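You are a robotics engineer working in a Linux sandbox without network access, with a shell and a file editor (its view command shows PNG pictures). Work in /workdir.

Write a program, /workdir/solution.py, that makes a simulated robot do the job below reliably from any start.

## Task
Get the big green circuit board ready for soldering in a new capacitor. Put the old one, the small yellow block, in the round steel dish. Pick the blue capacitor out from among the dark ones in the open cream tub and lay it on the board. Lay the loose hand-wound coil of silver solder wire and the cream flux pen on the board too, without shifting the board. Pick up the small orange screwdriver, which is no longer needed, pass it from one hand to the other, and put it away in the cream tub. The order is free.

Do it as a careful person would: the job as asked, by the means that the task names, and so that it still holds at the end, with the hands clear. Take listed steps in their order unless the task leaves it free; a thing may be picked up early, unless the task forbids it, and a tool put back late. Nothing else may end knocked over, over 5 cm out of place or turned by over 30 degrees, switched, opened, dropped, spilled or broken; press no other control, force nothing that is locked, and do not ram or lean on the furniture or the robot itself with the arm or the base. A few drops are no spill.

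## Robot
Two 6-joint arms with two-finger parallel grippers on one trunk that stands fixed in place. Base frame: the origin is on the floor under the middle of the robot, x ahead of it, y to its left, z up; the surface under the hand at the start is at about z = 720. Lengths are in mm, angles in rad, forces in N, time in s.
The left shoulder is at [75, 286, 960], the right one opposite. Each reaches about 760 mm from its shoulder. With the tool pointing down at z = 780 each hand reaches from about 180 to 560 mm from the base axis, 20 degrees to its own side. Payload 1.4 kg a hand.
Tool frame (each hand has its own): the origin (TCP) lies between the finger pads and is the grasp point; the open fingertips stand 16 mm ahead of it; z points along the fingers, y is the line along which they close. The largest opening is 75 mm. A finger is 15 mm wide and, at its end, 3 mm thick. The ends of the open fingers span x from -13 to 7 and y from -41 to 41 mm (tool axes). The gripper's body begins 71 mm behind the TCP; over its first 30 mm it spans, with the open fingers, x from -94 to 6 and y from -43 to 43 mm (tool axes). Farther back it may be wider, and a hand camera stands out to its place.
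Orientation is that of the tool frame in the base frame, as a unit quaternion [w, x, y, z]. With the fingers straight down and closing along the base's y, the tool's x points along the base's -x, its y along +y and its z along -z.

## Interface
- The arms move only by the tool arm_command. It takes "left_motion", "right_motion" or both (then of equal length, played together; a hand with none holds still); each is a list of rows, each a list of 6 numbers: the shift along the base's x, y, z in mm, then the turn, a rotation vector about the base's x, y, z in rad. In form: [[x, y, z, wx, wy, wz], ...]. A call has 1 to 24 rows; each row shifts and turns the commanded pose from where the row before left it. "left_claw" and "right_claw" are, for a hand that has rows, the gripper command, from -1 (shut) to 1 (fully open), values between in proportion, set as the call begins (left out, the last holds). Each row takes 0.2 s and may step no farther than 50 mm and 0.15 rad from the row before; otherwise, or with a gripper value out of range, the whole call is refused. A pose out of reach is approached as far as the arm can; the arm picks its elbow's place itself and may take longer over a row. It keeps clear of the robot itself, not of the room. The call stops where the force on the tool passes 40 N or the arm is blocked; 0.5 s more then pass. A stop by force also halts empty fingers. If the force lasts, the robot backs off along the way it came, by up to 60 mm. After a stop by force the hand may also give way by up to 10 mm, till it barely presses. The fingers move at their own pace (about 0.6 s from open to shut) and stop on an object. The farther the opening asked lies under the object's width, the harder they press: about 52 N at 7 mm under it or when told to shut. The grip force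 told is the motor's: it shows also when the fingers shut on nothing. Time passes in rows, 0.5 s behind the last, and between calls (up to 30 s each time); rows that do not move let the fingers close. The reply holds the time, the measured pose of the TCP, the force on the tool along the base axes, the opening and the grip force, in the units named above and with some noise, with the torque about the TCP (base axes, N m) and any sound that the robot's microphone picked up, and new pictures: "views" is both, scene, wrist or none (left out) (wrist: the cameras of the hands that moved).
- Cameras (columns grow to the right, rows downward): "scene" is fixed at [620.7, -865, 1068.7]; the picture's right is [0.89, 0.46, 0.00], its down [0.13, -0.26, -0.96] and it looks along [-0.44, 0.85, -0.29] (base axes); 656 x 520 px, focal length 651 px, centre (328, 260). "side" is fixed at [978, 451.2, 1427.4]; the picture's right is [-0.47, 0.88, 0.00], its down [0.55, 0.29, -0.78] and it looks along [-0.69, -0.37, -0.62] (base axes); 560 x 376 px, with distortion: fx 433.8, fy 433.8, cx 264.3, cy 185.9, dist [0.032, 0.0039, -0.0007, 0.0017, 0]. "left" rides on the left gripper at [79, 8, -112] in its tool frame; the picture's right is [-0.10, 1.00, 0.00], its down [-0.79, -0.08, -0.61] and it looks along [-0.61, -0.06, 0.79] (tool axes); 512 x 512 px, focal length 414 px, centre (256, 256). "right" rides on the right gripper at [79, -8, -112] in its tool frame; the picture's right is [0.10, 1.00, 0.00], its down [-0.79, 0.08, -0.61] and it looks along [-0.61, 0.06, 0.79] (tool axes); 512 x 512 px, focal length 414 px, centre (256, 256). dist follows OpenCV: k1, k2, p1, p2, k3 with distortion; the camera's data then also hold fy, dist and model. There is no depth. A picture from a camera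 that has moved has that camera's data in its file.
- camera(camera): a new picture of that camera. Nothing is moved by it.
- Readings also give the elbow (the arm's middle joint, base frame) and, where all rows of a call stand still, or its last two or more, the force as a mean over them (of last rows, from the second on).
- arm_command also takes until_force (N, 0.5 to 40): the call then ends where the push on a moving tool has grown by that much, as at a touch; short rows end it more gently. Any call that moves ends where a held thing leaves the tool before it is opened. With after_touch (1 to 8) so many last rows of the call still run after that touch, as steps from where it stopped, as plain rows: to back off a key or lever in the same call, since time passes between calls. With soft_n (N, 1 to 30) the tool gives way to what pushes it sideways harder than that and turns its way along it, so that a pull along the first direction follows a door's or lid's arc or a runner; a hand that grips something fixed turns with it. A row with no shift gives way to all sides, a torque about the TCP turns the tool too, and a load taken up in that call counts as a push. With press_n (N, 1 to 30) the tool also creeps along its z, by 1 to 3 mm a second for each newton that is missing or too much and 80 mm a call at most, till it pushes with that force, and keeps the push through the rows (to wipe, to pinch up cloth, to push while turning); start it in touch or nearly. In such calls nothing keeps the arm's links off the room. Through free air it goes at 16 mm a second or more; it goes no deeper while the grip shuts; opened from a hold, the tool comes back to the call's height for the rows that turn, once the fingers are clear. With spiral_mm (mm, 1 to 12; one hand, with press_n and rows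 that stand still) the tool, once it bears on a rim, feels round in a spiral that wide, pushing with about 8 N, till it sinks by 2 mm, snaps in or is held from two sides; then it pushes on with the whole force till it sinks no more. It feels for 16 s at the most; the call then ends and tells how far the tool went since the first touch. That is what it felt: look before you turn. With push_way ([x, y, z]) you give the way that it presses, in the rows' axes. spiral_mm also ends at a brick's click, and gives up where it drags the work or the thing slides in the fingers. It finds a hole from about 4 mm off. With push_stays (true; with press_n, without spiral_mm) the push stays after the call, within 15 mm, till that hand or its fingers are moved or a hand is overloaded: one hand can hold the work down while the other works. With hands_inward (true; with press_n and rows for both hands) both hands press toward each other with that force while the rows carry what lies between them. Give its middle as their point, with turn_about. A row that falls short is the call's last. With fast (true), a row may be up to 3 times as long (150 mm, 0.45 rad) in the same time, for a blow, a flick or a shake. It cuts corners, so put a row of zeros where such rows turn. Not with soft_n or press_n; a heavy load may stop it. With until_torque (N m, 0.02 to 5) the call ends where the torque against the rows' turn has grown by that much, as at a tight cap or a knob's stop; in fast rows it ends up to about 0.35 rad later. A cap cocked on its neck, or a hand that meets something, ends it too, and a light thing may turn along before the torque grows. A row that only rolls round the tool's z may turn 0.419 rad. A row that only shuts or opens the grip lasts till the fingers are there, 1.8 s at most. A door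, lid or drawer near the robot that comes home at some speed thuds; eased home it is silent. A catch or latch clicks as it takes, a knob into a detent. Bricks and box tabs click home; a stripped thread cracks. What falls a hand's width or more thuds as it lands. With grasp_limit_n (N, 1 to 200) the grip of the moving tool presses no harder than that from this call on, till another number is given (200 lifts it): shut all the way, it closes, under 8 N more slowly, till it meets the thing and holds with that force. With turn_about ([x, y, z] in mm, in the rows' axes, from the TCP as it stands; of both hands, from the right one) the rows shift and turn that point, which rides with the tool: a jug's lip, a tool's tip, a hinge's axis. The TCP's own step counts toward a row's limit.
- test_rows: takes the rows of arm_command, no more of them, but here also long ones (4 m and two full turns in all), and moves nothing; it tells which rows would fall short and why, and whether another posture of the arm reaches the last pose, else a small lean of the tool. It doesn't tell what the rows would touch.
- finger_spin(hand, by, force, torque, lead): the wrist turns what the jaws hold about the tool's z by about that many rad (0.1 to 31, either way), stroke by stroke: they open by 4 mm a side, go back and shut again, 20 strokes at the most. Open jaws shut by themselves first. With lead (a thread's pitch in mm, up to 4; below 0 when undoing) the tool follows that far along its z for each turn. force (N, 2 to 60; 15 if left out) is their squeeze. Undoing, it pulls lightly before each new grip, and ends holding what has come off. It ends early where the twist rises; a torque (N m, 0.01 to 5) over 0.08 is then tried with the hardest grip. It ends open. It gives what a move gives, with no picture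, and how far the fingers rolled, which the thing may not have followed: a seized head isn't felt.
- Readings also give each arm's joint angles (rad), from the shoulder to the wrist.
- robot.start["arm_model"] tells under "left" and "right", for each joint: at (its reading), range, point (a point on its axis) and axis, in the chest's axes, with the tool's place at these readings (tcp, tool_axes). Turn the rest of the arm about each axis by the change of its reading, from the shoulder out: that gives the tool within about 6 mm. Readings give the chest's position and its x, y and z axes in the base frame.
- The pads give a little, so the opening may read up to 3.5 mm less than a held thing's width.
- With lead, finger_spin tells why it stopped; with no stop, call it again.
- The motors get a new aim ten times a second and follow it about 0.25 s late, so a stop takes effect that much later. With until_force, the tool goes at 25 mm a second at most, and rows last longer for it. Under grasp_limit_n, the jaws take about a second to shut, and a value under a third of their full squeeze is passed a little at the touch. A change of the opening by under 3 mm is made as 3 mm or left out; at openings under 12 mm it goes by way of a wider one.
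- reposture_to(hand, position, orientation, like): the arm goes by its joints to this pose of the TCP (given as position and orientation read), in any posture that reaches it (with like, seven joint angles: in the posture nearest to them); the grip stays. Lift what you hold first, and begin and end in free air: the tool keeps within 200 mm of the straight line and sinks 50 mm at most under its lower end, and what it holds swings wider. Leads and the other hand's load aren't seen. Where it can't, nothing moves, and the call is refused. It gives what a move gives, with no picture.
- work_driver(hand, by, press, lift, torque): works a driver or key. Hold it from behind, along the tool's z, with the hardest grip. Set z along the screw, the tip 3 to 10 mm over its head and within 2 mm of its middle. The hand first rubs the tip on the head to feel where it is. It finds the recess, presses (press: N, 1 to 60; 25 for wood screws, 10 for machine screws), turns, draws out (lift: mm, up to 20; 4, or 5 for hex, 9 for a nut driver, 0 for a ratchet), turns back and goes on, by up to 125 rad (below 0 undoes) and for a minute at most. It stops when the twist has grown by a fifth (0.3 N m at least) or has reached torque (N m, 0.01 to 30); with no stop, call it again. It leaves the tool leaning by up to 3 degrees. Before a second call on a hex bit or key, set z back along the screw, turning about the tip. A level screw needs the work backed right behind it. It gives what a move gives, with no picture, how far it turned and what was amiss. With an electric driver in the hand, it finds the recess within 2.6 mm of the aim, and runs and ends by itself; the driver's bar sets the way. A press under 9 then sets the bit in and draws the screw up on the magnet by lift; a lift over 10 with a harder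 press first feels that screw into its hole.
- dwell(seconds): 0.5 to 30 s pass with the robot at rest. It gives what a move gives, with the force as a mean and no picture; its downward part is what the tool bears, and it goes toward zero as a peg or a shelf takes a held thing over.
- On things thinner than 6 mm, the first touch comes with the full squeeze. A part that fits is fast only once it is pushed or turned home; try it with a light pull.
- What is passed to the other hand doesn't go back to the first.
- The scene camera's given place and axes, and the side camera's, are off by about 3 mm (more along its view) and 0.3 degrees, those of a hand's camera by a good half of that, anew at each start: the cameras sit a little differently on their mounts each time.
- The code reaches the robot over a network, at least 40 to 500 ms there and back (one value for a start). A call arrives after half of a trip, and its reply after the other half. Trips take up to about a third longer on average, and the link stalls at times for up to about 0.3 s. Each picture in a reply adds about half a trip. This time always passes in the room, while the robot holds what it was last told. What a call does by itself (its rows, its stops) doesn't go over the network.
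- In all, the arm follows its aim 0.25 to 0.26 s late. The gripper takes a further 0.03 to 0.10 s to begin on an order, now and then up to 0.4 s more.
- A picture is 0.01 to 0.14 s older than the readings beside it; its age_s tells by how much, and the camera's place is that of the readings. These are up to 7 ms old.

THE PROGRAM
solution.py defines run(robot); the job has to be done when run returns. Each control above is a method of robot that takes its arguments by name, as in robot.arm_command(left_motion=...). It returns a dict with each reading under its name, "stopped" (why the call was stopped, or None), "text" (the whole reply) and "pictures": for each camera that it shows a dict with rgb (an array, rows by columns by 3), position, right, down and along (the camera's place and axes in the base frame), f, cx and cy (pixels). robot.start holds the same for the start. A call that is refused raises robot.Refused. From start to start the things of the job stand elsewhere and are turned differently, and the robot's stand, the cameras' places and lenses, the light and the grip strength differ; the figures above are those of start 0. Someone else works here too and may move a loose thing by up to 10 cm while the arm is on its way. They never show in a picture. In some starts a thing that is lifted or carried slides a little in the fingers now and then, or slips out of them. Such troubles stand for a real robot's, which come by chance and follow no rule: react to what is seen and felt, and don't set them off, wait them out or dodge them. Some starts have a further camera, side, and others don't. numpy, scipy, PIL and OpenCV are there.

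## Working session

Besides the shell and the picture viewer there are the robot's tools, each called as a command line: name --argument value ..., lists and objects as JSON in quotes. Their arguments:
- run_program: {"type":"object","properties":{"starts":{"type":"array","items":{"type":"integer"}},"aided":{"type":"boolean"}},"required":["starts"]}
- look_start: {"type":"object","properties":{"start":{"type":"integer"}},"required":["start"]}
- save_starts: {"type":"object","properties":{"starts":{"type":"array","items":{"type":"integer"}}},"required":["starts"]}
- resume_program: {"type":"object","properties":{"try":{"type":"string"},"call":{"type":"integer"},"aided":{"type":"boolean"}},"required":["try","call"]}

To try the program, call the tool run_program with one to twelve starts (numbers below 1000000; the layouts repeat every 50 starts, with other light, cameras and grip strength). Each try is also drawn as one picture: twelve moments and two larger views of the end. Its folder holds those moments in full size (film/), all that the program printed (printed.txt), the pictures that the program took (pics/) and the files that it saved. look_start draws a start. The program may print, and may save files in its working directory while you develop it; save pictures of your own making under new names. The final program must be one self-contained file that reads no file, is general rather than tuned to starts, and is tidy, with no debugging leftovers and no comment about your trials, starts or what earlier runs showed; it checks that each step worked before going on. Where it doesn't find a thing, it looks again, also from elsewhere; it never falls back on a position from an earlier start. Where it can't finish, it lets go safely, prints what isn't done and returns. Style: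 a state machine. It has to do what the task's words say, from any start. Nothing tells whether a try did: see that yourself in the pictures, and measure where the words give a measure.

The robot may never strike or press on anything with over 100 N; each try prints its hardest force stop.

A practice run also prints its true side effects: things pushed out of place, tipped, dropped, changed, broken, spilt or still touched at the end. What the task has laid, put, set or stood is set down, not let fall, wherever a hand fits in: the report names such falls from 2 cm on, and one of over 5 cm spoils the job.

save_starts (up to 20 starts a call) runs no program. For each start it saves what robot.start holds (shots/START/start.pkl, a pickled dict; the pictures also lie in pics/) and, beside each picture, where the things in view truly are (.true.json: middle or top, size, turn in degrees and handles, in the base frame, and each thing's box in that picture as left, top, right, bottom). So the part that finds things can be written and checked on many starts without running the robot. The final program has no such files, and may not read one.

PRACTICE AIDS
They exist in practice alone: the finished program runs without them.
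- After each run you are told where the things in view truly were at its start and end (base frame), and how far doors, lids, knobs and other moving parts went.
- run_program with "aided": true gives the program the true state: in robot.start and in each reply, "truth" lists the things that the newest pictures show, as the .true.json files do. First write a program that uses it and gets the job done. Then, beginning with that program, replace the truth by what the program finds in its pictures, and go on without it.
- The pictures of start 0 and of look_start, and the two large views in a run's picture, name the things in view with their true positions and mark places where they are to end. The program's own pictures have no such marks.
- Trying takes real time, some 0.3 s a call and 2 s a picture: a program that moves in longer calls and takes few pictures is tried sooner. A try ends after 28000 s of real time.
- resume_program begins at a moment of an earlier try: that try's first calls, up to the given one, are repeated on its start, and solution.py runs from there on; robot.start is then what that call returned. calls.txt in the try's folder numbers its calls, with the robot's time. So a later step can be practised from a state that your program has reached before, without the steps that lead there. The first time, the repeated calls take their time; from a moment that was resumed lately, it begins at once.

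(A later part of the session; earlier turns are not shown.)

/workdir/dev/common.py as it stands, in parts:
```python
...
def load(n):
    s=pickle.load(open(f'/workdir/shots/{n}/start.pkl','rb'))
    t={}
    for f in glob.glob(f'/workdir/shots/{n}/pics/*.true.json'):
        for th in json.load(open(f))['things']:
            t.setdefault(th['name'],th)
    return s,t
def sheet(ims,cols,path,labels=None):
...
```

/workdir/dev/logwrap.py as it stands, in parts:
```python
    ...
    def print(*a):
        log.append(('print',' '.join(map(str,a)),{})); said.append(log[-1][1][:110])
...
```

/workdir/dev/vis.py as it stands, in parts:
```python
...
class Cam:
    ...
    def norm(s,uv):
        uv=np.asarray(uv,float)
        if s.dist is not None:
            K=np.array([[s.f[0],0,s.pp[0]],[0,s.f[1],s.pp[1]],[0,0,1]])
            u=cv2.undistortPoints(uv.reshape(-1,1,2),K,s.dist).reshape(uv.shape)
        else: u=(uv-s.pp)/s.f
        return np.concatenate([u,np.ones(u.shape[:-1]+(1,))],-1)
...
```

View /workdir/runs/036_start40/film.png

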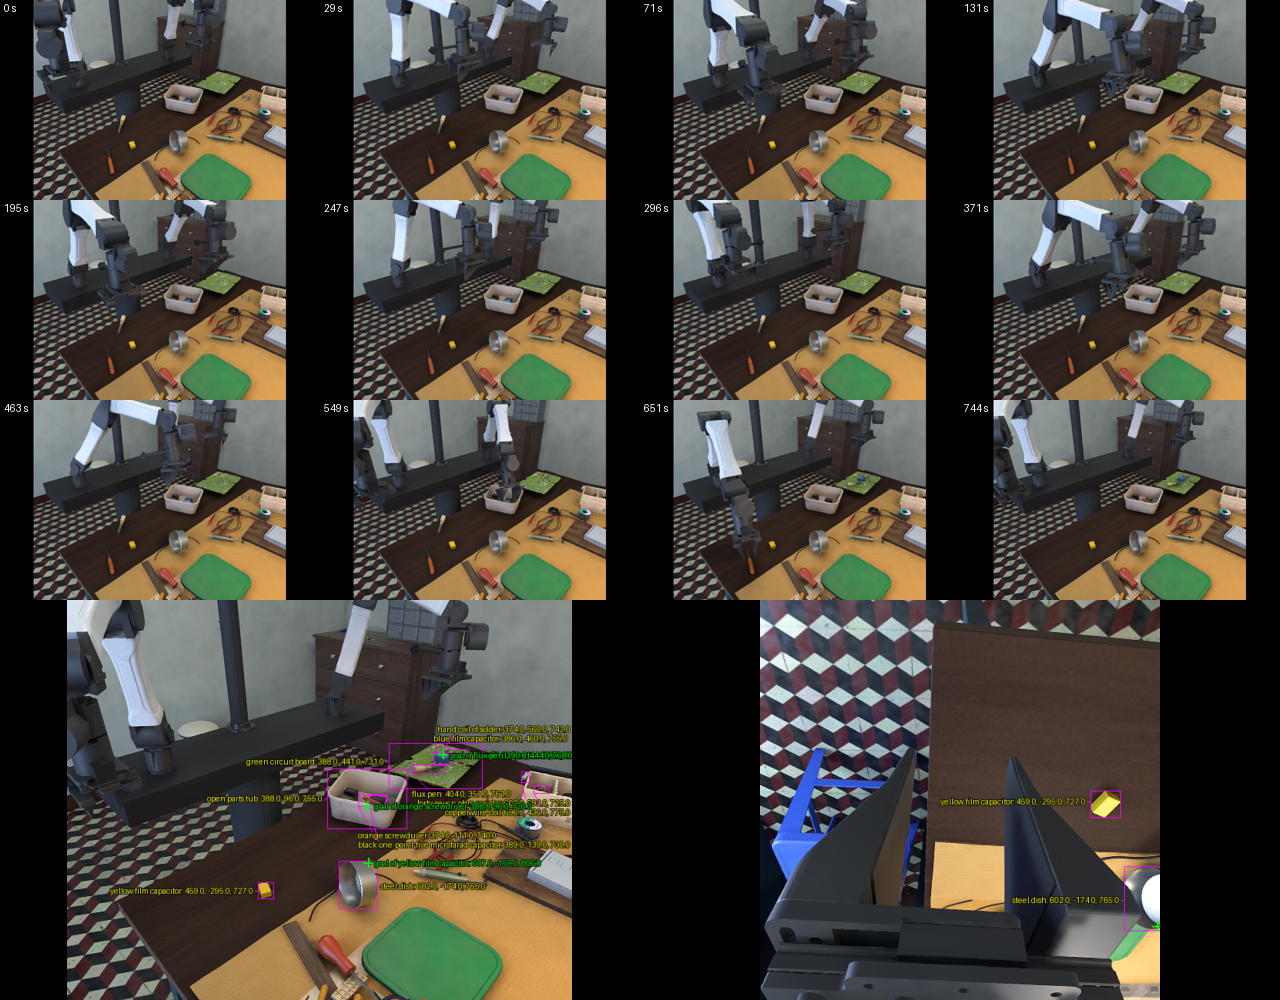

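```bash
cd /workdir; ls runs/036_start40 runs/036_start40/pics | head -70; ls dev; cat dev/pics.py; sed -n 1,60p dev/t_conf.py
```

```text
runs/036_start40:
calls.txt
film
film.png
pics
printed.txt
solution.py

runs/036_start40/pics:
000_left.json
000_left.png
000_right.json
000_right.png
000_scene.json
000_scene.png
000_side.json
000_side.png
002_left.json
002_left.png
003_right.json
003_right.png
006_left.json
006_left.png
007_right.json
007_right.png
009_left.json
009_left.png
010_right.json
010_right.png
013_left.json
013_left.png
014_right.json
014_right.png
016_left.json
016_left.png
018_right.json
018_right.png
020_left.json
020_left.png
021_right.json
021_right.png
024_left.json
024_left.png
025_right.json
025_right.png
028_left.json
028_left.png
029_right.json
029_right.png
031_left.json
031_left.png
033_right.json
033_right.png
035_left.json
035_left.png
036_right.json
036_right.png
039_left.json
039_left.png
040_right.json
040_right.png
042_left.json
042_left.png
044_right.json
044_right.png
046_left.json
046_left.png
047_right.json
047_right.png
050_left.json
a.png
b.png
ba.py
ba_003_start0.pkl
ba_004_start3.pkl
ba_004_start6.pkl
brief.sh
c.png
cache
col.pkl
col.py
common.py
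e.py
exp1.py
exp2.py
exp3.py
exp4.py
exp5.py
exp6.py
exp_head.py
final_candidate.py
fit.py
inject.py
kin.py
lag.py
lag2.py
lag3.py
lag4.py
lag5.py
lag6.py
logwrap.py
m.py
m_old.py
maps.npy
mask.py
mask_left.npy
mask_right.npy
meas.py
mk.sh
noside.py
o1.txt
o2.txt
o3.txt
o6.txt
old
pics.py
replay.py
sub.py
t_c.py
t_cal.py
t_cls.py
t_col.py
t_col2.py
t_col3.py
t_conf.py
t_d.py
t_e.py
t_ext.py
t_f.py
t_fall.py
t_find.py
t_g.py
t_h.py
t_hand.py
t_heap.py
t_i.py
t_j.py
t_k.py
t_l.py
t_m.py
t_maps.py
t_mem.py
t_move.py
t_n.py
t_o.py
t_pass.py
t_pen.py
t_plan.py
t_press.py
t_s.py
t_see.py
t_slide.py
t_stop.py
t_sv.py
t_var.py
t_wb.py
t_x.py
tr.py
vis.py
watch.py
wb.pkl
why.py
from common import *
import sys
ims=[];lab=[]
for a in sys.argv[2:]:
    run,cs=a.split(':'); C=[e for e in loadlog(run) if e[0] not in('state','print','fit')]
    for c in cs.split(','):
        (n,p),=next(e[2]['pictures'] for e in C[int(c):] if e[2].get('pictures')).items(); ims.append(p['rgb'][:512,:560]); lab.append(f'{run} {c} {n}')
sheet(ims,int(sys.argv[1]),'a.png',lab)
# agreement of each thing in survey views and of the aim/check/review views, with and without balance
from t_col import *
import collections
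R={}
for s,run in latest().items():
    if int(run[:3])<15: continue
    r=views_of(run,False)
    if not r: continue
    b,V,P=r; S=[v for v in V if v.state is None or v.state['name']=='survey']
    for mode in (0,1):
        if mode:
            b.balance_cameras(S)
            for v in V: v.colours.clear()
        B=m.Bench(); B.poses=dict(P)
        for sh in N:
            R.setdefault(('survey',sh.name[:6]),{}).setdefault(s,[]).append(B.sight(sh,S,P[sh],freedom(6,2,0,.1)).agreement)
        seen=set()
        for i,v in enumerate(V):
            st=v.state
            if st and st['name'] in('aim','check') and (st['name'],st['thing']) not in seen:
                sh=NM[st['thing']]; B.poses={NM[n]:Pose(*p) for n,p in st['poses'].items()}
                T=tpose(sh,v.reply)[0]
                if T is None or np.linalg.norm((T.p-B.poses[sh].p)[:2])>22: continue
                seen.add((st['name'],st['thing']))
                R.setdefault((st['name'],sh.name[:6]),{}).setdefault(s,[]).append(B.sight(sh,[v],B.poses[sh],freedom(6,1 if st['name']=='aim' else 6,0,.15)).agreement)
                if sh is OLD_CAPACITOR and st['name']=='check':
                    c=np.median(sample(v.rgb,v.project(B.poses[sh].place(SP['yellow'][1]*[.6,.6,.3]))[None])[0],0)/255*v.gains
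                    R.setdefault(('hue','dish'),{}).setdefault(s,[]).append(cv2.cvtColor(np.float32([[c]]),cv2.COLOR_RGB2HSV)[0,0,0]/100)
for k in sorted(R):
    X=np.array(list(R[k].values()))*100; ss=list(R[k])
    print('%-6s %-6s'%k,len(X),'mean %.0f>%.0f'%tuple(X.mean(0)),'p10 %.0f>%.0f'%tuple(np.percentile(X,10,0)),'| old',*['%d:%.0f>%.0f'%(ss[i],*X[i]) for i in X[:,0].argsort()[:3]],'| new',*['%d:%.0f>%.0f'%(ss[i],*X[i]) for i in X[:,1].argsort()[:4]])
```

save_starts --starts '[40,90,140,190]'

```text
shots/40: start.pkl, pics/000_scene.true.json, pics/000_right.true.json, pics/000_left.true.json, pics/000_side.true.json
shots/90: start.pkl, pics/000_scene.true.json, pics/000_right.true.json, pics/000_left.true.json, pics/000_side.true.json
shots/140: start.pkl, pics/000_scene.true.json, pics/000_right.true.json, pics/000_left.true.json, pics/000_side.true.json
shots/190: start.pkl, pics/000_scene.true.json, pics/000_right.true.json, pics/000_left.true.json, pics/000_side.true.json
```

```bash
cd /workdir; cat dev/common.py | head -80; cat dev/logwrap.py; cat dev/mk.sh; ls runs/036_start40/film
```

```text
import pickle, json, glob, os, numpy as np, cv2
def load(n):
    s=pickle.load(open(f'/workdir/shots/{n}/start.pkl','rb'))
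    t={}
    for f in glob.glob(f'/workdir/shots/{n}/pics/*.true.json'):
        for th in json.load(open(f))['things']:
            t.setdefault(th['name'],th)
    return s,t
def sheet(ims,cols,path,labels=None):
    h=max(i.shape[0] for i in ims); w=max(i.shape[1] for i in ims)
    rows=(len(ims)+cols-1)//cols
    S=np.zeros((rows*h,cols*w,3),np.uint8)
    for k,i in enumerate(ims):
        if i.ndim==2: i=np.dstack([i]*3)
        i=np.ascontiguousarray(i.astype(np.uint8))
        if labels is not None: 
            i=i.copy(); cv2.putText(i,str(labels[k]),(4,16),0,0.55,(255,255,0),1)
        S[k//cols*h:k//cols*h+i.shape[0],k%cols*w:k%cols*w+i.shape[1]]=i
    cv2.imwrite(path,S[...,::-1])
np.set_printoptions(precision=1,suppress=True,linewidth=190)
def loadlog(run):
    L=pickle.load(open(f'/workdir/runs/{run}/log.pkl','rb'))
    for n,k,r in L:
        for p in r.get('pictures',{}).values():
            if p['rgb'].ndim<3: p['rgb']=cv2.imdecode(p['rgb'],1)
    return L
def surveyed(run,count=None):
    """calibrated views of a run (cached)"""
    import m
    L=loadlog(run); b=m.Body(type('R',(),{'start':L[0][2]})); path=f'/workdir/dev/cache/{run}.pkl'
    def views():
        V=[]
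        for i,(n,k,r) in enumerate(L):
            if 'left_position' in r: b.reply=r
            for c,p in r.get('pictures',{}).items():
                V.append(b.view_of(c,p)); V[-1].name=c; V[-1].index=i; V[-1].truth={t['name']:t for t in r.get('truth',[])}
        return V
    if not os.path.exists(path):
        V=views()[:18]; m.calibrate(list(b.arms.values()),V)
        pickle.dump(({h:a.errors for h,a in b.arms.items()},[v.play for v in V]),open(path,'wb'))
    E,P=pickle.load(open(path,'rb'))
    for h in E: b.arms[h].errors=E[h]
    V=views()
    for v,p in zip(V,P): v.play=p; v.update()
    return b,V[:count],load(int(run.split('start')[1])%50)[1]
def runs(pat): return sorted((os.path.basename(p) for p in glob.glob(f'/workdir/runs/{pat}')),key=lambda r:(r[:3],int(r.split('start')[1])))


_run = run
def run(robot):
    import pickle, builtins, traceback, resource, time
    try:
        import faulthandler; faulthandler.enable(open('fault.txt','w'))
    except Exception as e: builtins.print(e)
    mem=open('mem.txt','w')
    log=[('start',{},robot.start)]
    class W:
        start=robot.start; Refused=robot.Refused
        def __getattr__(s,name):
            def f(**k):
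                r=getattr(robot,name)(**k); log.append((name,k,r)); return r
            return f
    global print, fit
    said=[]
    def print(*a):
        log.append(('print',' '.join(map(str,a)),{})); said.append(log[-1][1][:110])
    def plain(c): return c and dict(hand=c.hand,hold=tuple(c.hold),thing=tuple(c.thing),tool=tuple(c.tool),cost=c.cost)
    def wrap(name):
        f=getattr(Job,name); f=getattr(f,'inner',f)
        def g(self):
            log.append(('state',dict(name=name,thing=self.errand and self.errand.thing.name,plan=plain(self.plan),held=plain(self.held),
                poses={s.name:tuple(p) for s,p in self.bench.poses.items()},level=self.bench.level,errors={h:a.errors.copy() for h,a in self.body.arms.items()},cams={c:e.copy() for c,e in self.body.camera_errors.items()}),{}))
            mem.write('%s %d %.1f\n'%(name,resource.getrusage(0).ru_maxrss//1024,time.process_time())); mem.flush()
            return f(self)
        g.inner=f; setattr(Job,name,g)
    for st in State:
        if st is not State.DONE: wrap(st.name.lower())
    _st=getattr(Body.steer,'inner',Body.steer)
    def steer(self,hand,goal,*a,**k):
        p=self.pose(hand).p; _st(self,hand,goal,*a,**k); log[-1]=(log[-1][0],dict(log[-1][1],goal=goal.p,step=goal.p-p,miss=way(goal,self.pose(hand))),log[-1][2])
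    steer.inner=_st; Body.steer=steer
    _fit=getattr(fit,'inner',fit)
    def fit(shape,views,guess,*a,**k):
        s=_fit(shape,views,guess,*a,**k); log.append(('fit',dict(thing=shape.name,n=len(views),guess=tuple(guess),pose=tuple(s.pose),agreement=s.agreement,amount=s.amount),{})); return s
    fit.inner=_fit
    try: _run(W())
    finally:
        def small(r):
            r=dict(r)
            if 'pictures' in r: r['pictures']={c:dict(p,rgb=cv2.imencode('.png',np.ascontiguousarray(p['rgb']))[1]) for c,p in r['pictures'].items()}
            return r
        pickle.dump([(n,k,small(r)) for n,k,r in log],open('log.pkl','wb'))
        builtins.print(resource.getrusage(0).ru_maxrss//1024,'MB',len(said),list(dict.fromkeys(said))[:6])
cd /workdir; cat src/*.py > dev/m.py; cat src/*.py dev/logwrap.py ${1:+dev/$1.py} > solution.py
00_0s.png
01_29s.png
02_71s.png
03_131s.png
04_195s.png
05_247s.png
06_296s.png
07_371s.png
08_463s.png
09_549s.png
10_651s.png
11_744s.png
```

```bash
cd /workdir/dev; cat > t_d40.py <<'E'
from common import *
for n in (40,90,140,190):
    s,t=load(n); print(n,t.get('steel dish'))
for n in range(36):
    s,t=load(n); d=t.get('steel dish'); print(n,d and {k:v for k,v in d.items() if k in('middle','size','top','turn_deg','turn')})
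s,t=load(40)
for k,v in t.items():
    p=np.array(v.get('middle',v.get('top')))
    if np.linalg.norm(p[:2]-[602,-174])<260: print(k,{a:b for a,b in v.items() if a not in('name','box')})
ims=[];lab=[]
for f in sorted(glob.glob('/workdir/runs/036_start40/pics/*.json'))[:36]:
    j=json.load(open(f)); im=cv2.imread(f[:-5]+'.png')[...,::-1]
    R=np.array([j['right'],j['down'],j['along']]); l=R@(np.array([602,-174,765.])-j['position'])
    if l[2]<0: continue
    u=l[:2]/l[2]*j['f']+[j['cx'],j['cy']]; r=int(110*j['f']/l[2])
    if not(0<u[0]<im.shape[1] and 0<u[1]<im.shape[0]): continue
    c=cv2.getRectSubPix(np.ascontiguousarray(im),(2*r,2*r),tuple(u)); ims.append(cv2.resize(c,(320,320),interpolation=cv2.INTER_CUBIC)); lab.append(os.path.basename(f)[:-5])
sheet(ims[:12],4,'a.png',lab)
E
python3 t_d40.py
```

```text
40 {'name': 'steel dish', 'centre': [602.0, -174.0, 765.0], 'size': [90.0, 88.0, 40.0], 'yaw': 127.0, 'tilt': 82, 'foot_top_z': [710.0, 820.0], 'box': [105, 247, 146, 292]}
90 {'name': 'steel dish', 'centre': [602.0, -174.0, 765.0], 'size': [90.0, 88.0, 40.0], 'yaw': 127.0, 'tilt': 82, 'foot_top_z': [710.0, 820.0], 'box': [236, 264, 264, 306]}
140 {'name': 'steel dish', 'centre': [602.0, -174.0, 765.0], 'size': [90.0, 88.0, 40.0], 'yaw': 127.0, 'tilt': 82, 'foot_top_z': [710.0, 820.0], 'box': [101, 242, 142, 285]}
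190 {'name': 'steel dish', 'centre': [602.0, -174.0, 765.0], 'size': [90.0, 88.0, 40.0], 'yaw': 127.0, 'tilt': 82, 'foot_top_z': [710.0, 820.0], 'box': [149, 263, 177, 300]}
0 {'size': [90.0, 88.0, 40.0]}
1 {'size': [90.0, 88.0, 40.0]}
2 {'size': [90.0, 88.0, 40.0]}
3 {'size': [90.0, 88.0, 40.0]}
4 {'size': [90.0, 88.0, 40.0]}
5 {'size': [90.0, 88.0, 40.0]}
6 {'size': [90.0, 88.0, 40.0]}
7 {'size': [90.0, 88.0, 40.0]}
8 {'size': [90.0, 88.0, 40.0]}
9 {'size': [90.0, 88.0, 40.0]}
10 {'size': [90.0, 88.0, 40.0]}
11 {'size': [90.0, 88.0, 40.0]}
12 {'size': [90.0, 88.0, 40.0]}
13 {'size': [90.0, 88.0, 40.0]}
14 {'size': [90.0, 88.0, 40.0]}
15 {'size': [90.0, 88.0, 40.0]}
16 {'size': [90.0, 88.0, 40.0]}
17 {'size': [90.0, 88.0, 40.0]}
18 {'size': [90.0, 88.0, 40.0]}
19 {'size': [90.0, 88.0, 40.0]}
20 {'size': [90.0, 88.0, 40.0]}
21 {'size': [90.0, 88.0, 40.0]}
22 {'size': [90.0, 88.0, 40.0]}
23 {'size': [90.0, 88.0, 40.0]}
24 {'size': [90.0, 88.0, 40.0]}
25 {'size': [90.0, 88.0, 40.0]}
26 {'size': [90.0, 88.0, 40.0]}
27 {'size': [90.0, 88.0, 40.0]}
28 {'size': [90.0, 88.0, 40.0]}
29 {'size': [90.0, 88.0, 40.0]}
30 {'size': [90.0, 88.0, 40.0]}
31 {'size': [90.0, 88.0, 40.0]}
32 {'size': [90.0, 88.0, 40.0]}
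33 {'size': [90.0, 88.0, 40.0]}
34 {'size': [90.0, 88.0, 40.0]}
35 {'size': [90.0, 88.0, 40.0]}Traceback (most recent call last):
  File "/workdir/dev/t_d40.py", line 9, in <module>
    if np.linalg.norm(p[:2]-[602,-174])<260: print(k,{a:b for a,b in v.items() if a not in('name','box')})
                      ~^^^^
IndexError: too many indices for array: array is 0-dimensional, but 1 were indexed
```

View /workdir/dev/a.png

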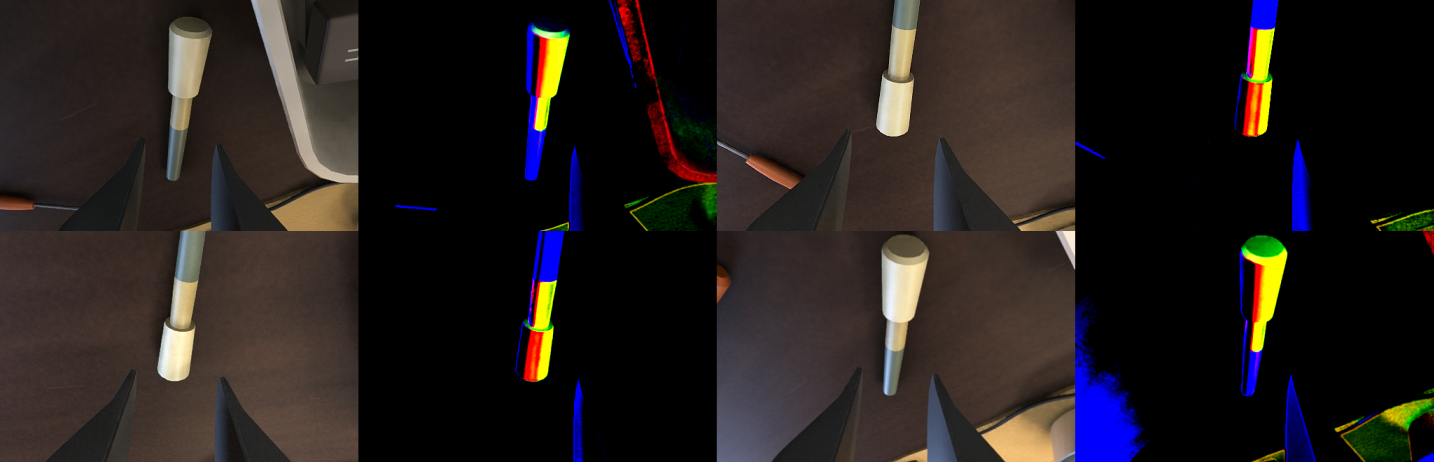

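```bash
cd /workdir/dev; sed -i "s/v.get('middle',v.get('top'))/v['centre']/; s/print(n,d and {k:v for k,v in d.items() if k in('middle','size','top','turn_deg','turn')})/print(n,d['centre'],d.get('tilt'),end='; ')/; s/for n in (40,90,140,190)/for n in ()/" t_d40.py; python3 t_d40.py
```

```text
0 [497.0, -177.0, 745.0] 1; 1 [545.0, -259.0, 744.0] 0; 2 [610.0, -224.0, 744.0] 0; 3 [559.0, -238.0, 744.0] 0; 4 [563.0, -214.0, 744.0] 0; 5 [528.0, -146.0, 747.0] 6; 6 [548.0, -192.0, 744.0] 0; 7 [555.0, -220.0, 745.0] 1; 8 [509.0, -136.0, 744.0] 0; 9 [563.0, -170.0, 745.0] 1; 10 [546.0, -166.0, 744.0] 0; 11 [614.0, -104.0, 747.0] 5; 12 [563.0, -230.0, 744.0] 0; 13 [501.0, -238.0, 744.0] 0; 14 [614.0, -204.0, 747.0] 5; 15 [551.0, -160.0, 744.0] 0; 16 [564.0, -154.0, 747.0] 5; 17 [573.0, -232.0, 744.0] 0; 18 [547.0, -174.0, 745.0] 2; 19 [549.0, -186.0, 744.0] 0; 20 [507.0, -252.0, 744.0] 0; 21 [512.0, -221.0, 745.0] 1; 22 [614.0, -104.0, 747.0] 5; 23 [518.0, -169.0, 745.0] 2; 24 [614.0, -204.0, 747.0] 5; 25 [570.0, -172.0, 745.0] 1; 26 [566.0, -190.0, 744.0] 0; 27 [568.0, -188.0, 744.0] 0; 28 [553.0, -142.0, 744.0] 0; 29 [537.0, -206.0, 744.0] 0; 30 [557.0, -226.0, 744.0] 0; 31 [551.0, -248.0, 744.0] 0; 32 [575.0, -207.0, 744.0] 0; 33 [564.0, -104.0, 747.0] 5; 34 [556.0, -197.0, 744.0] 0; 35 [573.0, -224.0, 744.0] 0; yellow film capacitor {'centre': [459.0, -295.0, 727.0], 'size': [30.0, 20.0, 14.0], 'yaw': -22.0, 'tilt': 0, 'foot_top_z': [720.0, 734.0]}
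steel dish {'centre': [602.0, -174.0, 765.0], 'size': [90.0, 88.0, 40.0], 'yaw': 127.0, 'tilt': 82, 'foot_top_z': [710.0, 820.0]}
red test probe {'centre': [580.0, 74.0, 731.0], 'size': [120.0, 13.0, 14.0], 'yaw': -74.0, 'tilt': 0, 'foot_top_z': [723.0, 738.0]}
```

View /workdir/dev/a.png

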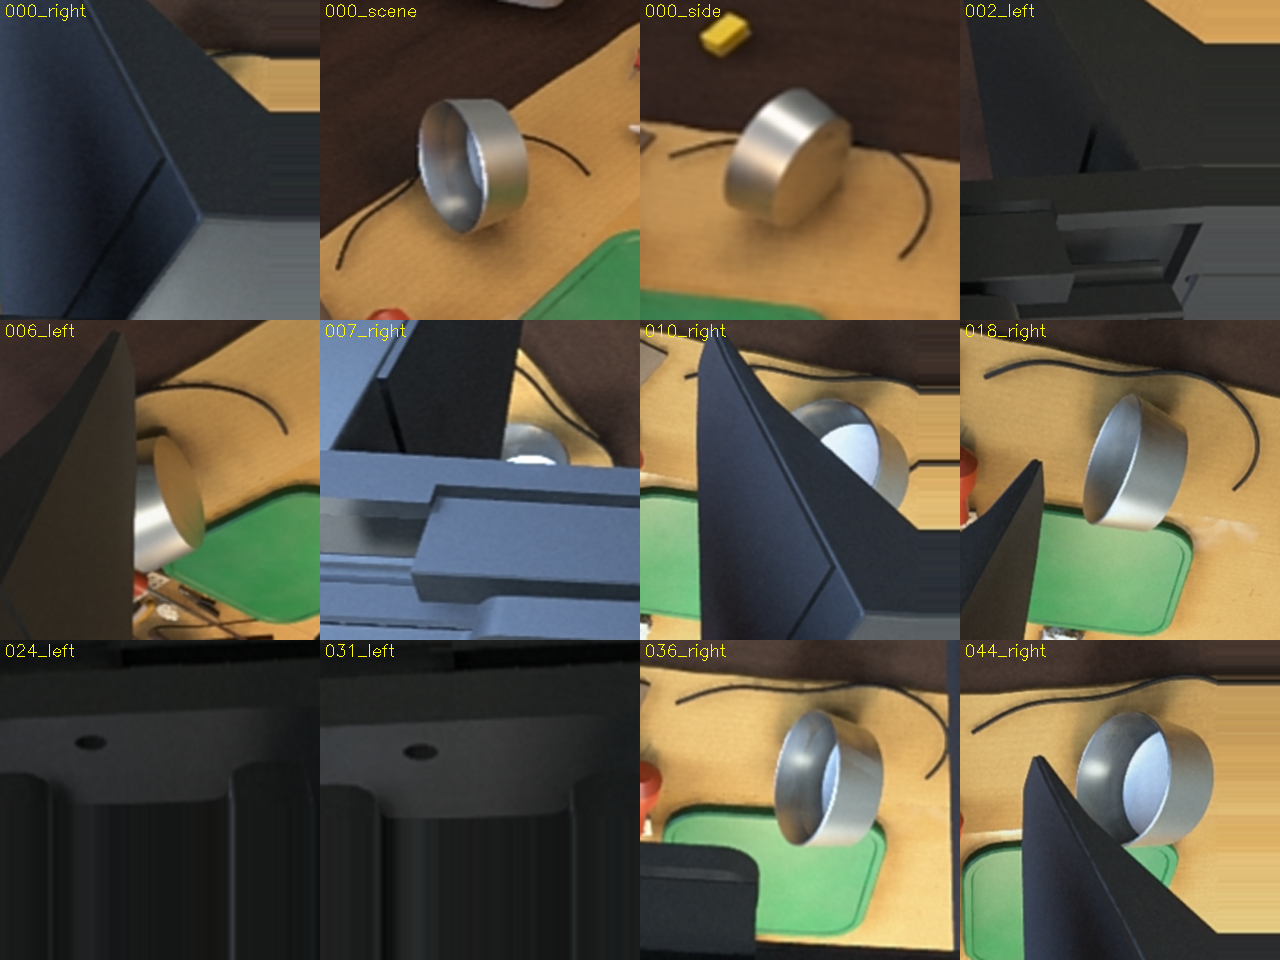

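run_program --starts '[43,44,45,46,47,48,49]'

```text
start 43: the program ran to its end; ended at 391 s after 194 calls; force stops 0; side effects: none; picture: runs/038_start43/film.png
truly, at the start (base frame, mm): yellow film capacitor middle [396.0, -183.0, 727.0], turned 35.0 degrees; steel dish middle [556.0, -133.0, 744.0], turned 55.0 degrees; blue film capacitor middle [350.0, -51.0, 752.0], turned 150.0 degrees; green circuit board middle [375.0, 321.0, 731.0], turned -1.0 degrees; hand coil of solder middle [555.0, 442.0, 728.0], turned 80.0 degrees; flux pen middle [304.0, -323.0, 728.0], turned -167.0 degrees; orange screwdriver middle [465.0, -309.0, 726.0], turned 97.0 degrees; open parts tub middle [311.0, -31.0, 755.0], turned 109.0 degrees; black one-point-five microfarad capacitor middle [317.0, 12.0, 730.0], turned -160.0 degrees; black one microfarad capacitor middle [260.0, -34.0, 752.0], turned -168.0 degrees; black two microfarad capacitor middle [256.0, -32.0, 733.0], turned -165.0 degrees; black eight microfarad capacitor middle [358.0, -41.0, 733.0], turned 110.0 degrees; brown four microfarad capacitor middle [276.0, -82.0, 755.0], turned -178.0 degrees; black point-three microfarad capacitor middle [320.0, -60.0, 732.0], turned 112.0 degrees; brown five microfarad capacitor middle [275.0, -72.0, 734.0], turned -170.0 degrees; red test probe middle [530.0, 74.0, 731.0], turned -74.0 degrees
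truly, at the end (base frame, mm): yellow film capacitor middle [555.0, -133.0, 735.0], turned 19.0 degrees; steel dish middle [556.0, -133.0, 744.0], turned 55.0 degrees; blue film capacitor middle [371.0, 337.0, 757.0], turned 108.0 degrees; green circuit board middle [375.0, 321.0, 731.0], turned -1.0 degrees; hand coil of solder middle [353.0, 417.0, 757.0], turned 161.0 degrees; flux pen middle [351.0, 226.0, 747.0], turned -87.0 degrees; orange screwdriver middle [300.0, -12.0, 740.0], turned -167.0 degrees; open parts tub middle [311.0, -31.0, 755.0], turned 109.0 degrees; forty-seven ohm resistor middle [550.0, 593.0, 725.0], turned -82.0 degrees; copper wire coil middle [646.0, 436.0, 775.0], turned -72.0 degrees; grey wire coil middle [652.0, 388.0, 775.0], turned -63.0 degrees; grey cable hank middle [648.0, 414.0, 749.0], turned -73.0 degrees; rusty flat file middle [615.0, -344.0, 726.0], turned 164.0 degrees; board brush middle [609.0, 665.0, 728.0], turned 2.0 degrees; red screwdriver middle [713.0, -318.0, 736.0], turned -6.0 degrees; grey wire offcut middle [667.0, -451.0, 725.0]
truly, parts that move: long-nose pliers handle turns from 0 (shut) to 32 (open) degrees: -0 at the start, -0 to -0 on the way, -0 at the end; wire strippers handle turns from 0 (shut) to 32 (open) degrees: -0 at the start, -0 to -0 on the way, -0 at the end; solder pump button slides from 0 (shut) to 3 (open) mm: -0 at the start, -0 to -0 on the way, -0 at the end; solder pump plunger slides from 0 (shut) to 32 (open) mm: -0 at the start, -0 to -0 on the way, -0 at the end

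start 44: the program ran to its end; ended at 422 s after 194 calls; force stops 0; side effects: none; picture: runs/038_start44/film.png
truly, at the start (base frame, mm): yellow film capacitor middle [344.0, -202.0, 727.0], turned -7.0 degrees; steel dish middle [558.0, -241.0, 744.0], turned -41.0 degrees; blue film capacitor middle [326.0, -47.0, 752.0], turned -140.0 degrees; green circuit board middle [372.0, 201.0, 731.0], turned 0.0 degrees; hand coil of solder middle [534.0, 322.0, 728.0], turned 94.0 degrees; flux pen middle [311.0, -275.0, 728.0], turned 29.0 degrees; orange screwdriver middle [310.0, -385.0, 726.0], turned -115.0 degrees; open parts tub middle [294.0, -77.0, 755.0], turned 179.0 degrees; black one microfarad capacitor middle [280.0, -126.0, 752.0], turned -98.0 degrees; brown four microfarad capacitor middle [330.0, -127.0, 755.0], turned -108.0 degrees; black eight microfarad capacitor middle [320.0, -37.0, 733.0], turned -180.0 degrees; black one-point-five microfarad capacitor middle [256.0, -57.0, 730.0], turned -90.0 degrees; black two microfarad capacitor middle [276.0, -129.0, 733.0], turned -95.0 degrees; brown five microfarad capacitor middle [321.0, -125.0, 734.0], turned -100.0 degrees; black point-three microfarad capacitor middle [325.0, -78.0, 732.0], turned -178.0 degrees; red test probe middle [530.0, -26.0, 731.0], turned -74.0 degrees
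truly, at the end (base frame, mm): yellow film capacitor middle [560.0, -236.0, 735.0], turned -51.0 degrees; steel dish middle [558.0, -241.0, 744.0], turned -41.0 degrees; blue film capacitor middle [369.0, 217.0, 757.0], turned 83.0 degrees; green circuit board middle [372.0, 201.0, 731.0], turned 0.0 degrees; hand coil of solder middle [394.0, 298.0, 759.0], turned 12.0 degrees; flux pen middle [364.0, 110.0, 748.0], turned 83.0 degrees; orange screwdriver middle [274.0, -77.0, 729.0], turned -107.0 degrees; open parts tub middle [294.0, -77.0, 755.0], turned 179.0 degrees; forty-seven ohm resistor middle [550.0, 493.0, 725.0], turned -82.0 degrees; rusty flat file middle [615.0, -444.0, 726.0], turned 164.0 degrees; green nine-volt battery middle [620.0, 498.0, 728.0], turned -100.0 degrees; board brush middle [609.0, 565.0, 728.0], turned 2.0 degrees; black wire offcut middle [523.0, -264.0, 726.0]; red screwdriver middle [713.0, -418.0, 736.0], turned -6.0 degrees; brown four microfarad capacitor middle [330.0, -127.0, 755.0], turned -108.0 degrees; black one microfarad capacitor middle [280.0, -126.0, 752.0], turned -98.0 degrees
truly, parts that move: long-nose pliers handle turns from 0 (shut) to 32 (open) degrees: -0 at the start, -0 to -0 on the way, -0 at the end; solder pump button slides from 0 (shut) to 3 (open) mm: -0 at the start, -0 to -0 on the way, -0 at the end

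start 45: the program ran to its end; ended at 343 s after 194 calls; force stops 0; side effects: none; picture: runs/038_start45/film.png
truly, at the start (base frame, mm): yellow film capacitor middle [452.0, -299.0, 727.0], turned -101.0 degrees; steel dish middle [564.0, -154.0, 747.0], turned -77.0 degrees; blue film capacitor middle [340.0, -49.0, 752.0], turned -49.0 degrees; green circuit board middle [314.0, 227.0, 731.0], turned -1.0 degrees; hand coil of solder middle [557.0, 304.0, 728.0], turned 94.0 degrees; flux pen middle [288.0, -352.0, 728.0], turned 152.0 degrees; orange screwdriver middle [434.0, -420.0, 726.0], turned 42.0 degrees; open parts tub middle [370.0, -80.0, 755.0], turned -90.0 degrees; black eight microfarad capacitor middle [329.0, -55.0, 733.0], turned -89.0 degrees; black one-point-five microfarad capacitor middle [351.0, -118.0, 730.0], turned 1.0 degrees; black one microfarad capacitor middle [419.0, -93.0, 752.0], turned -7.0 degrees; black point-three microfarad capacitor middle [371.0, -49.0, 732.0], turned -87.0 degrees; brown four microfarad capacitor middle [420.0, -44.0, 755.0], turned -17.0 degrees; black two microfarad capacitor middle [423.0, -97.0, 733.0], turned -4.0 degrees; brown five microfarad capacitor middle [417.0, -53.0, 734.0], turned -9.0 degrees; black wire offcut middle [523.0, -214.0, 726.0]
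truly, at the end (base frame, mm): yellow film capacitor middle [565.0, -157.0, 737.0], turned -103.0 degrees; steel dish middle [564.0, -154.0, 747.0], turned -77.0 degrees; blue film capacitor middle [306.0, 223.0, 755.0], turned -104.0 degrees; green circuit board middle [314.0, 227.0, 731.0], turned -1.0 degrees; hand coil of solder middle [288.0, 316.0, 757.0], turned 168.0 degrees; flux pen middle [306.0, 121.0, 747.0], turned -122.0 degrees; orange screwdriver middle [376.0, -101.0, 740.0], turned -9.0 degrees; open parts tub middle [370.0, -80.0, 755.0], turned -90.0 degrees; rusty flat file middle [615.0, -394.0, 726.0], turned 164.0 degrees; red screwdriver middle [713.0, -368.0, 736.0], turned -6.0 degrees; black wire offcut middle [523.0, -214.0, 726.0]; grey cable hank middle [648.0, 364.0, 749.0], turned -73.0 degrees; grey wire offcut middle [667.0, -501.0, 725.0]; grey wire coil middle [652.0, 338.0, 775.0], turned -63.0 degrees; black one-point-five microfarad capacitor middle [351.0, -119.0, 730.0], turned 0.0 degrees; wire strippers middle [696.0, -459.0, 732.0], turned -62.0 degrees
truly, parts that move: long-nose pliers handle turns from 0 (shut) to 32 (open) degrees: -0 at the start, -0 to -0 on the way, -0 at the end; wire strippers handle turns from 0 (shut) to 32 (open) degrees: -0 at the start, -0 to -0 on the way, -0 at the end; solder pump button slides from 0 (shut) to 3 (open) mm: -0 at the start, -0 to -0 on the way, -0 at the end

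start 46: the program ran to its end; ended at 480 s after 213 calls; force stops 0; side effects: none; picture: runs/038_start46/film.png
truly, at the start (base frame, mm): yellow film capacitor middle [433.0, -204.0, 727.0], turned -79.0 degrees; steel dish middle [614.0, -104.0, 747.0], turned -77.0 degrees; blue film capacitor middle [371.0, 53.0, 752.0], turned -49.0 degrees; green circuit board middle [391.0, 314.0, 731.0], turned 1.0 degrees; hand coil of solder middle [578.0, 363.0, 728.0], turned -95.0 degrees; flux pen middle [291.0, -188.0, 728.0], turned 82.0 degrees; orange screwdriver middle [464.0, -407.0, 726.0], turned 14.0 degrees; open parts tub middle [401.0, 22.0, 755.0], turned -90.0 degrees; black one-point-five microfarad capacitor middle [382.0, -17.0, 730.0], turned 1.0 degrees; black one microfarad capacitor middle [450.0, 9.0, 752.0], turned -7.0 degrees; black eight microfarad capacitor middle [360.0, 47.0, 733.0], turned -89.0 degrees; black two microfarad capacitor middle [454.0, 5.0, 733.0], turned -4.0 degrees; black point-three microfarad capacitor middle [401.0, 53.0, 732.0], turned -87.0 degrees; brown four microfarad capacitor middle [450.0, 59.0, 755.0], turned -17.0 degrees; brown five microfarad capacitor middle [448.0, 50.0, 734.0], turned -9.0 degrees; black wire offcut middle [573.0, -164.0, 726.0]
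truly, at the end (base frame, mm): yellow film capacitor middle [614.0, -104.0, 737.0], turned -164.0 degrees; steel dish middle [614.0, -104.0, 747.0], turned -77.0 degrees; blue film capacitor middle [392.0, 303.0, 755.0], turned -93.0 degrees; green circuit board middle [391.0, 314.0, 731.0], turned 1.0 degrees; hand coil of solder middle [411.0, 388.0, 757.0], turned -18.0 degrees; flux pen middle [356.0, 241.0, 748.0], turned 102.0 degrees; orange screwdriver middle [400.0, 0.0, 729.0], turned -14.0 degrees; open parts tub middle [401.0, 22.0, 755.0], turned -90.0 degrees; forty-seven ohm resistor middle [600.0, 593.0, 725.0], turned -82.0 degrees; copper wire coil middle [696.0, 436.0, 775.0], turned -72.0 degrees; grey wire coil middle [702.0, 388.0, 775.0], turned -63.0 degrees; grey cable hank middle [698.0, 414.0, 749.0], turned -73.0 degrees; rusty flat file middle [665.0, -344.0, 726.0], turned 164.0 degrees
truly, parts that move: long-nose pliers handle turns from 0 (shut) to 32 (open) degrees: -0 at the start, -0 to -0 on the way, -0 at the end; solder pump button slides from 0 (shut) to 3 (open) mm: -0 at the start, -0 to -0 on the way, -0 at the end; crocodile clip jaw turns from 0 (shut) to 24 (open) degrees: -0 at the start, -0 to -0 on the way, -0 at the end; wire strippers handle turns from 0 (shut) to 32 (open) degrees: -0 at the start, -0 to -0 on the way, -0 at the end

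start 47: the program ran to its end; ended at 363 s after 195 calls; force stops 0; side effects: none; picture: runs/038_start47/film.png
truly, at the start (base frame, mm): yellow film capacitor middle [397.0, -266.0, 727.0], turned 59.0 degrees; steel dish middle [563.0, -193.0, 744.0], turned 103.0 degrees; blue film capacitor middle [340.0, -49.0, 752.0], turned -49.0 degrees; green circuit board middle [315.0, 283.0, 731.0], turned -9.0 degrees; hand coil of solder middle [543.0, 363.0, 728.0], turned -73.0 degrees; flux pen middle [323.0, -360.0, 728.0], turned 59.0 degrees; orange screwdriver middle [465.0, -324.0, 726.0], turned -71.0 degrees; open parts tub middle [370.0, -80.0, 755.0], turned -90.0 degrees; black eight microfarad capacitor middle [329.0, -55.0, 733.0], turned -89.0 degrees; black point-three microfarad capacitor middle [371.0, -49.0, 732.0], turned -87.0 degrees; brown four microfarad capacitor middle [420.0, -44.0, 755.0], turned -17.0 degrees; brown five microfarad capacitor middle [417.0, -53.0, 734.0], turned -9.0 degrees; black one microfarad capacitor middle [419.0, -94.0, 752.0], turned -7.0 degrees; black one-point-five microfarad capacitor middle [351.0, -119.0, 730.0], turned 1.0 degrees; black two microfarad capacitor middle [423.0, -97.0, 733.0], turned -4.0 degrees; red test probe middle [530.0, 24.0, 731.0], turned -74.0 degrees
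truly, at the end (base frame, mm): yellow film capacitor middle [564.0, -193.0, 735.0], turned 56.0 degrees; steel dish middle [563.0, -193.0, 744.0], turned 103.0 degrees; blue film capacitor middle [309.0, 283.0, 756.0], turned -92.0 degrees; green circuit board middle [315.0, 282.0, 731.0], turned -9.0 degrees; hand coil of solder middle [349.0, 374.0, 759.0], turned 12.0 degrees; flux pen middle [322.0, 188.0, 749.0], turned 43.0 degrees; orange screwdriver middle [373.0, -147.0, 729.0], turned 1.0 degrees; open parts tub middle [370.0, -81.0, 755.0], turned -90.0 degrees; forty-seven ohm resistor middle [550.0, 543.0, 725.0], turned -82.0 degrees; green nine-volt battery middle [620.0, 548.0, 728.0], turned -100.0 degrees; rusty flat file middle [615.0, -394.0, 726.0], turned 164.0 degrees; board brush middle [609.0, 615.0, 728.0], turned 2.0 degrees; copper wire coil middle [646.0, 386.0, 775.0], turned -72.0 degrees; red screwdriver middle [713.0, -368.0, 736.0], turned -6.0 degrees; black wire offcut middle [523.0, -214.0, 726.0]; grey cable hank middle [648.0, 364.0, 749.0], turned -73.0 degrees
truly, parts that move: long-nose pliers handle turns from 0 (shut) to 32 (open) degrees: -0 at the start, -0 to -0 on the way, -0 at the end; wire strippers handle turns from 0 (shut) to 32 (open) degrees: -0 at the start, -0 to -0 on the way, -0 at the end; solder pump button slides from 0 (shut) to 3 (open) mm: -0 at the start, -0 to -0 on the way, -0 at the end

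start 48: the program ran to its end; ended at 716 s after 408 calls; force stops 0; side effects: none; picture: runs/038_start48/film.png
truly, at the start (base frame, mm): yellow film capacitor middle [472.0, -324.0, 727.0], turned -109.0 degrees; steel dish middle [565.0, -171.0, 744.0], turned -63.0 degrees; blue film capacitor middle [306.0, -42.0, 752.0], turned -26.0 degrees; green circuit board middle [372.0, 251.0, 731.0], turned 0.0 degrees; hand coil of solder middle [534.0, 344.0, 728.0], turned 71.0 degrees; flux pen middle [278.0, -245.0, 728.0], turned 146.0 degrees; orange screwdriver middle [396.0, -426.0, 726.0], turned 10.0 degrees; open parts tub middle [346.0, -59.0, 755.0], turned -67.0 degrees; brown four microfarad capacitor middle [378.0, -6.0, 755.0], turned 6.0 degrees; black point-three microfarad capacitor middle [335.0, -30.0, 732.0], turned -64.0 degrees; black eight microfarad capacitor middle [299.0, -52.0, 733.0], turned -66.0 degrees; brown five microfarad capacitor middle [379.0, -15.0, 734.0], turned 14.0 degrees; black one microfarad capacitor middle [397.0, -52.0, 752.0], turned 16.0 degrees; black two microfarad capacitor middle [401.0, -54.0, 733.0], turned 19.0 degrees; black one-point-five microfarad capacitor middle [343.0, -102.0, 730.0], turned 24.0 degrees; red test probe middle [530.0, 24.0, 731.0], turned -74.0 degrees
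truly, at the end (base frame, mm): yellow film capacitor middle [566.0, -171.0, 735.0], turned -94.0 degrees; steel dish middle [565.0, -171.0, 744.0], turned -63.0 degrees; blue film capacitor middle [370.0, 263.0, 757.0], turned -93.0 degrees; green circuit board middle [372.0, 251.0, 731.0], turned 0.0 degrees; hand coil of solder middle [348.0, 342.0, 757.0], turned 158.0 degrees; flux pen middle [356.0, 157.0, 747.0], turned -80.0 degrees; orange screwdriver middle [369.0, -117.0, 729.0], turned 23.0 degrees; open parts tub middle [346.0, -59.0, 755.0], turned -67.0 degrees; forty-seven ohm resistor middle [550.0, 543.0, 725.0], turned -82.0 degrees; rusty flat file middle [615.0, -394.0, 726.0], turned 164.0 degrees; board brush middle [609.0, 615.0, 728.0], turned 2.0 degrees; copper wire coil middle [646.0, 386.0, 775.0], turned -72.0 degrees; red screwdriver middle [713.0, -368.0, 736.0], turned -6.0 degrees; black wire offcut middle [523.0, -214.0, 726.0]; grey cable hank middle [648.0, 364.0, 749.0], turned -73.0 degrees; grey wire coil middle [652.0, 338.0, 775.0], turned -63.0 degrees
truly, parts that move: long-nose pliers handle turns from 0 (shut) to 32 (open) degrees: -0 at the start, -0 to -0 on the way, -0 at the end; wire strippers handle turns from 0 (shut) to 32 (open) degrees: -0 at the start, -0 to -0 on the way, -0 at the end; crocodile clip jaw turns from 0 (shut) to 24 (open) degrees: -0 at the start, -0 to -0 on the way, -0 at the end; solder pump button slides from 0 (shut) to 3 (open) mm: -0 at the start, -0 to -0 on the way, -0 at the end
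coil of solder: it is no longer seen in its place
coil of solder: the coil of solder is not in sight
coil of solder: the coil of solder is not in sight
coil of solder: it has shifted
coil of solder: the coil of solder is not in sight
coil of solder: no hand can take it and bring it to its place
coil of solder: no hand can take it and bring it to its place
coil of solder: the coil of solder is not in sight
coil of solder: no hand can take it and bring it to its place
Not done: laying the coil of solder down at the circuit board.

start 49: the program ran to its end; ended at 429 s after 196 calls; force stops 0; side effects: none; picture: runs/038_start49/film.png
truly, at the start (base frame, mm): yellow film capacitor middle [426.0, -367.0, 727.0], turned -89.0 degrees; steel dish middle [508.0, -259.0, 744.0], turned -18.0 degrees; blue film capacitor middle [299.0, -131.0, 752.0], turned 33.0 degrees; green circuit board middle [255.0, 279.0, 731.0], turned -3.0 degrees; hand coil of solder middle [492.0, 385.0, 728.0], turned -95.0 degrees; flux pen middle [261.0, -364.0, 728.0], turned 83.0 degrees; orange screwdriver middle [359.0, -503.0, 726.0], turned 29.0 degrees; open parts tub middle [334.0, -105.0, 755.0], turned -8.0 degrees; brown four microfarad capacitor middle [305.0, -51.0, 755.0], turned 65.0 degrees; black one microfarad capacitor middle [354.0, -58.0, 752.0], turned 75.0 degrees; brown five microfarad capacitor middle [313.0, -54.0, 734.0], turned 73.0 degrees; black eight microfarad capacitor middle [304.0, -142.0, 733.0], turned -7.0 degrees; black one-point-five microfarad capacitor middle [370.0, -129.0, 730.0], turned 83.0 degrees; black two microfarad capacitor middle [358.0, -55.0, 733.0], turned 78.0 degrees; black point-three microfarad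 capacitor middle [304.0, -100.0, 732.0], turned -5.0 degrees; black wire offcut middle [473.0, -264.0, 726.0]
truly, at the end (base frame, mm): yellow film capacitor middle [509.0, -258.0, 735.0], turned 2.0 degrees; steel dish middle [508.0, -259.0, 744.0], turned -18.0 degrees; blue film capacitor middle [244.0, 284.0, 756.0], turned 95.0 degrees; green circuit board middle [255.0, 279.0, 731.0], turned -3.0 degrees; hand coil of solder middle [282.0, 367.0, 759.0], turned 5.0 degrees; flux pen middle [273.0, 199.0, 750.0], turned -115.0 degrees; orange screwdriver middle [354.0, -109.0, 729.0], turned 65.0 degrees; open parts tub middle [334.0, -105.0, 755.0], turned -8.0 degrees; forty-seven ohm resistor middle [500.0, 493.0, 725.0], turned -82.0 degrees; rusty flat file middle [565.0, -444.0, 726.0], turned 164.0 degrees; green nine-volt battery middle [570.0, 498.0, 728.0], turned -100.0 degrees; board brush middle [559.0, 565.0, 728.0], turned 2.0 degrees; red screwdriver middle [663.0, -418.0, 736.0], turned -6.0 degrees; black wire offcut middle [473.0, -264.0, 726.0]; copper wire coil middle [596.0, 336.0, 775.0], turned -72.0 degrees; grey wire offcut middle [616.0, -551.0, 725.0]
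truly, parts that move: long-nose pliers handle turns from 0 (shut) to 32 (open) degrees: -0 at the start, -0 to -0 on the way, -0 at the end; wire strippers handle turns from 0 (shut) to 32 (open) degrees: -0 at the start, -0 to -0 on the way, -0 at the end; solder pump button slides from 0 (shut) to 3 (open) mm: -0 at the start, -0 to -0 on the way, -0 at the end; crocodile clip jaw turns from 0 (shut) to 24 (open) degrees: -0 at the start, -0 to -0 on the way, -0 at the end
```

```bash
cd /workdir; cp solution.py dev/final_candidate2.py; cd dev; cat > t_crop.py <<'E'
# crops round a point in the pictures of a run without log: RUN x y z radius from to
from common import *
import sys
run=sys.argv[1]; P=np.array(sys.argv[2:5],float); rad=float(sys.argv[5]); a,b=map(int,sys.argv[6:8])
ims=[];lab=[]
for f in sorted(glob.glob(f'/workdir/runs/{run}/pics/*.json')):
    if 'true' in f or not a<=int(os.path.basename(f)[:3])<=b: continue
    j=json.load(open(f)); im=cv2.imread(f[:-5]+'.png')[...,::-1]
    R=np.array([j['right'],j['down'],j['along']]); l=R@(P-j['position'])
    if l[2]<0: continue
    u=l[:2]/l[2]*j['f']+[j['cx'],j['cy']]; r=int(rad*j['f']/l[2])
    if not(0<u[0]<im.shape[1] and 0<u[1]<im.shape[0]): continue
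    c=cv2.getRectSubPix(np.ascontiguousarray(im),(2*r,2*r),tuple(u)); ims.append(cv2.resize(c,(320,320),interpolation=cv2.INTER_CUBIC)); lab.append(os.path.basename(f)[:-5])
sheet(ims[:12],4,'a.png',lab); print(lab)
E
python3 t_crop.py 038_start48 370 333 757 80 85 225
```

```text
['095_left', '112_scene', '113_side', '124_left', '143_right', '144_scene', '145_side', '156_right', '189_scene', '190_side', '212_left', '214_left', '219_scene', '220_side', '223_left', '225_left']
```

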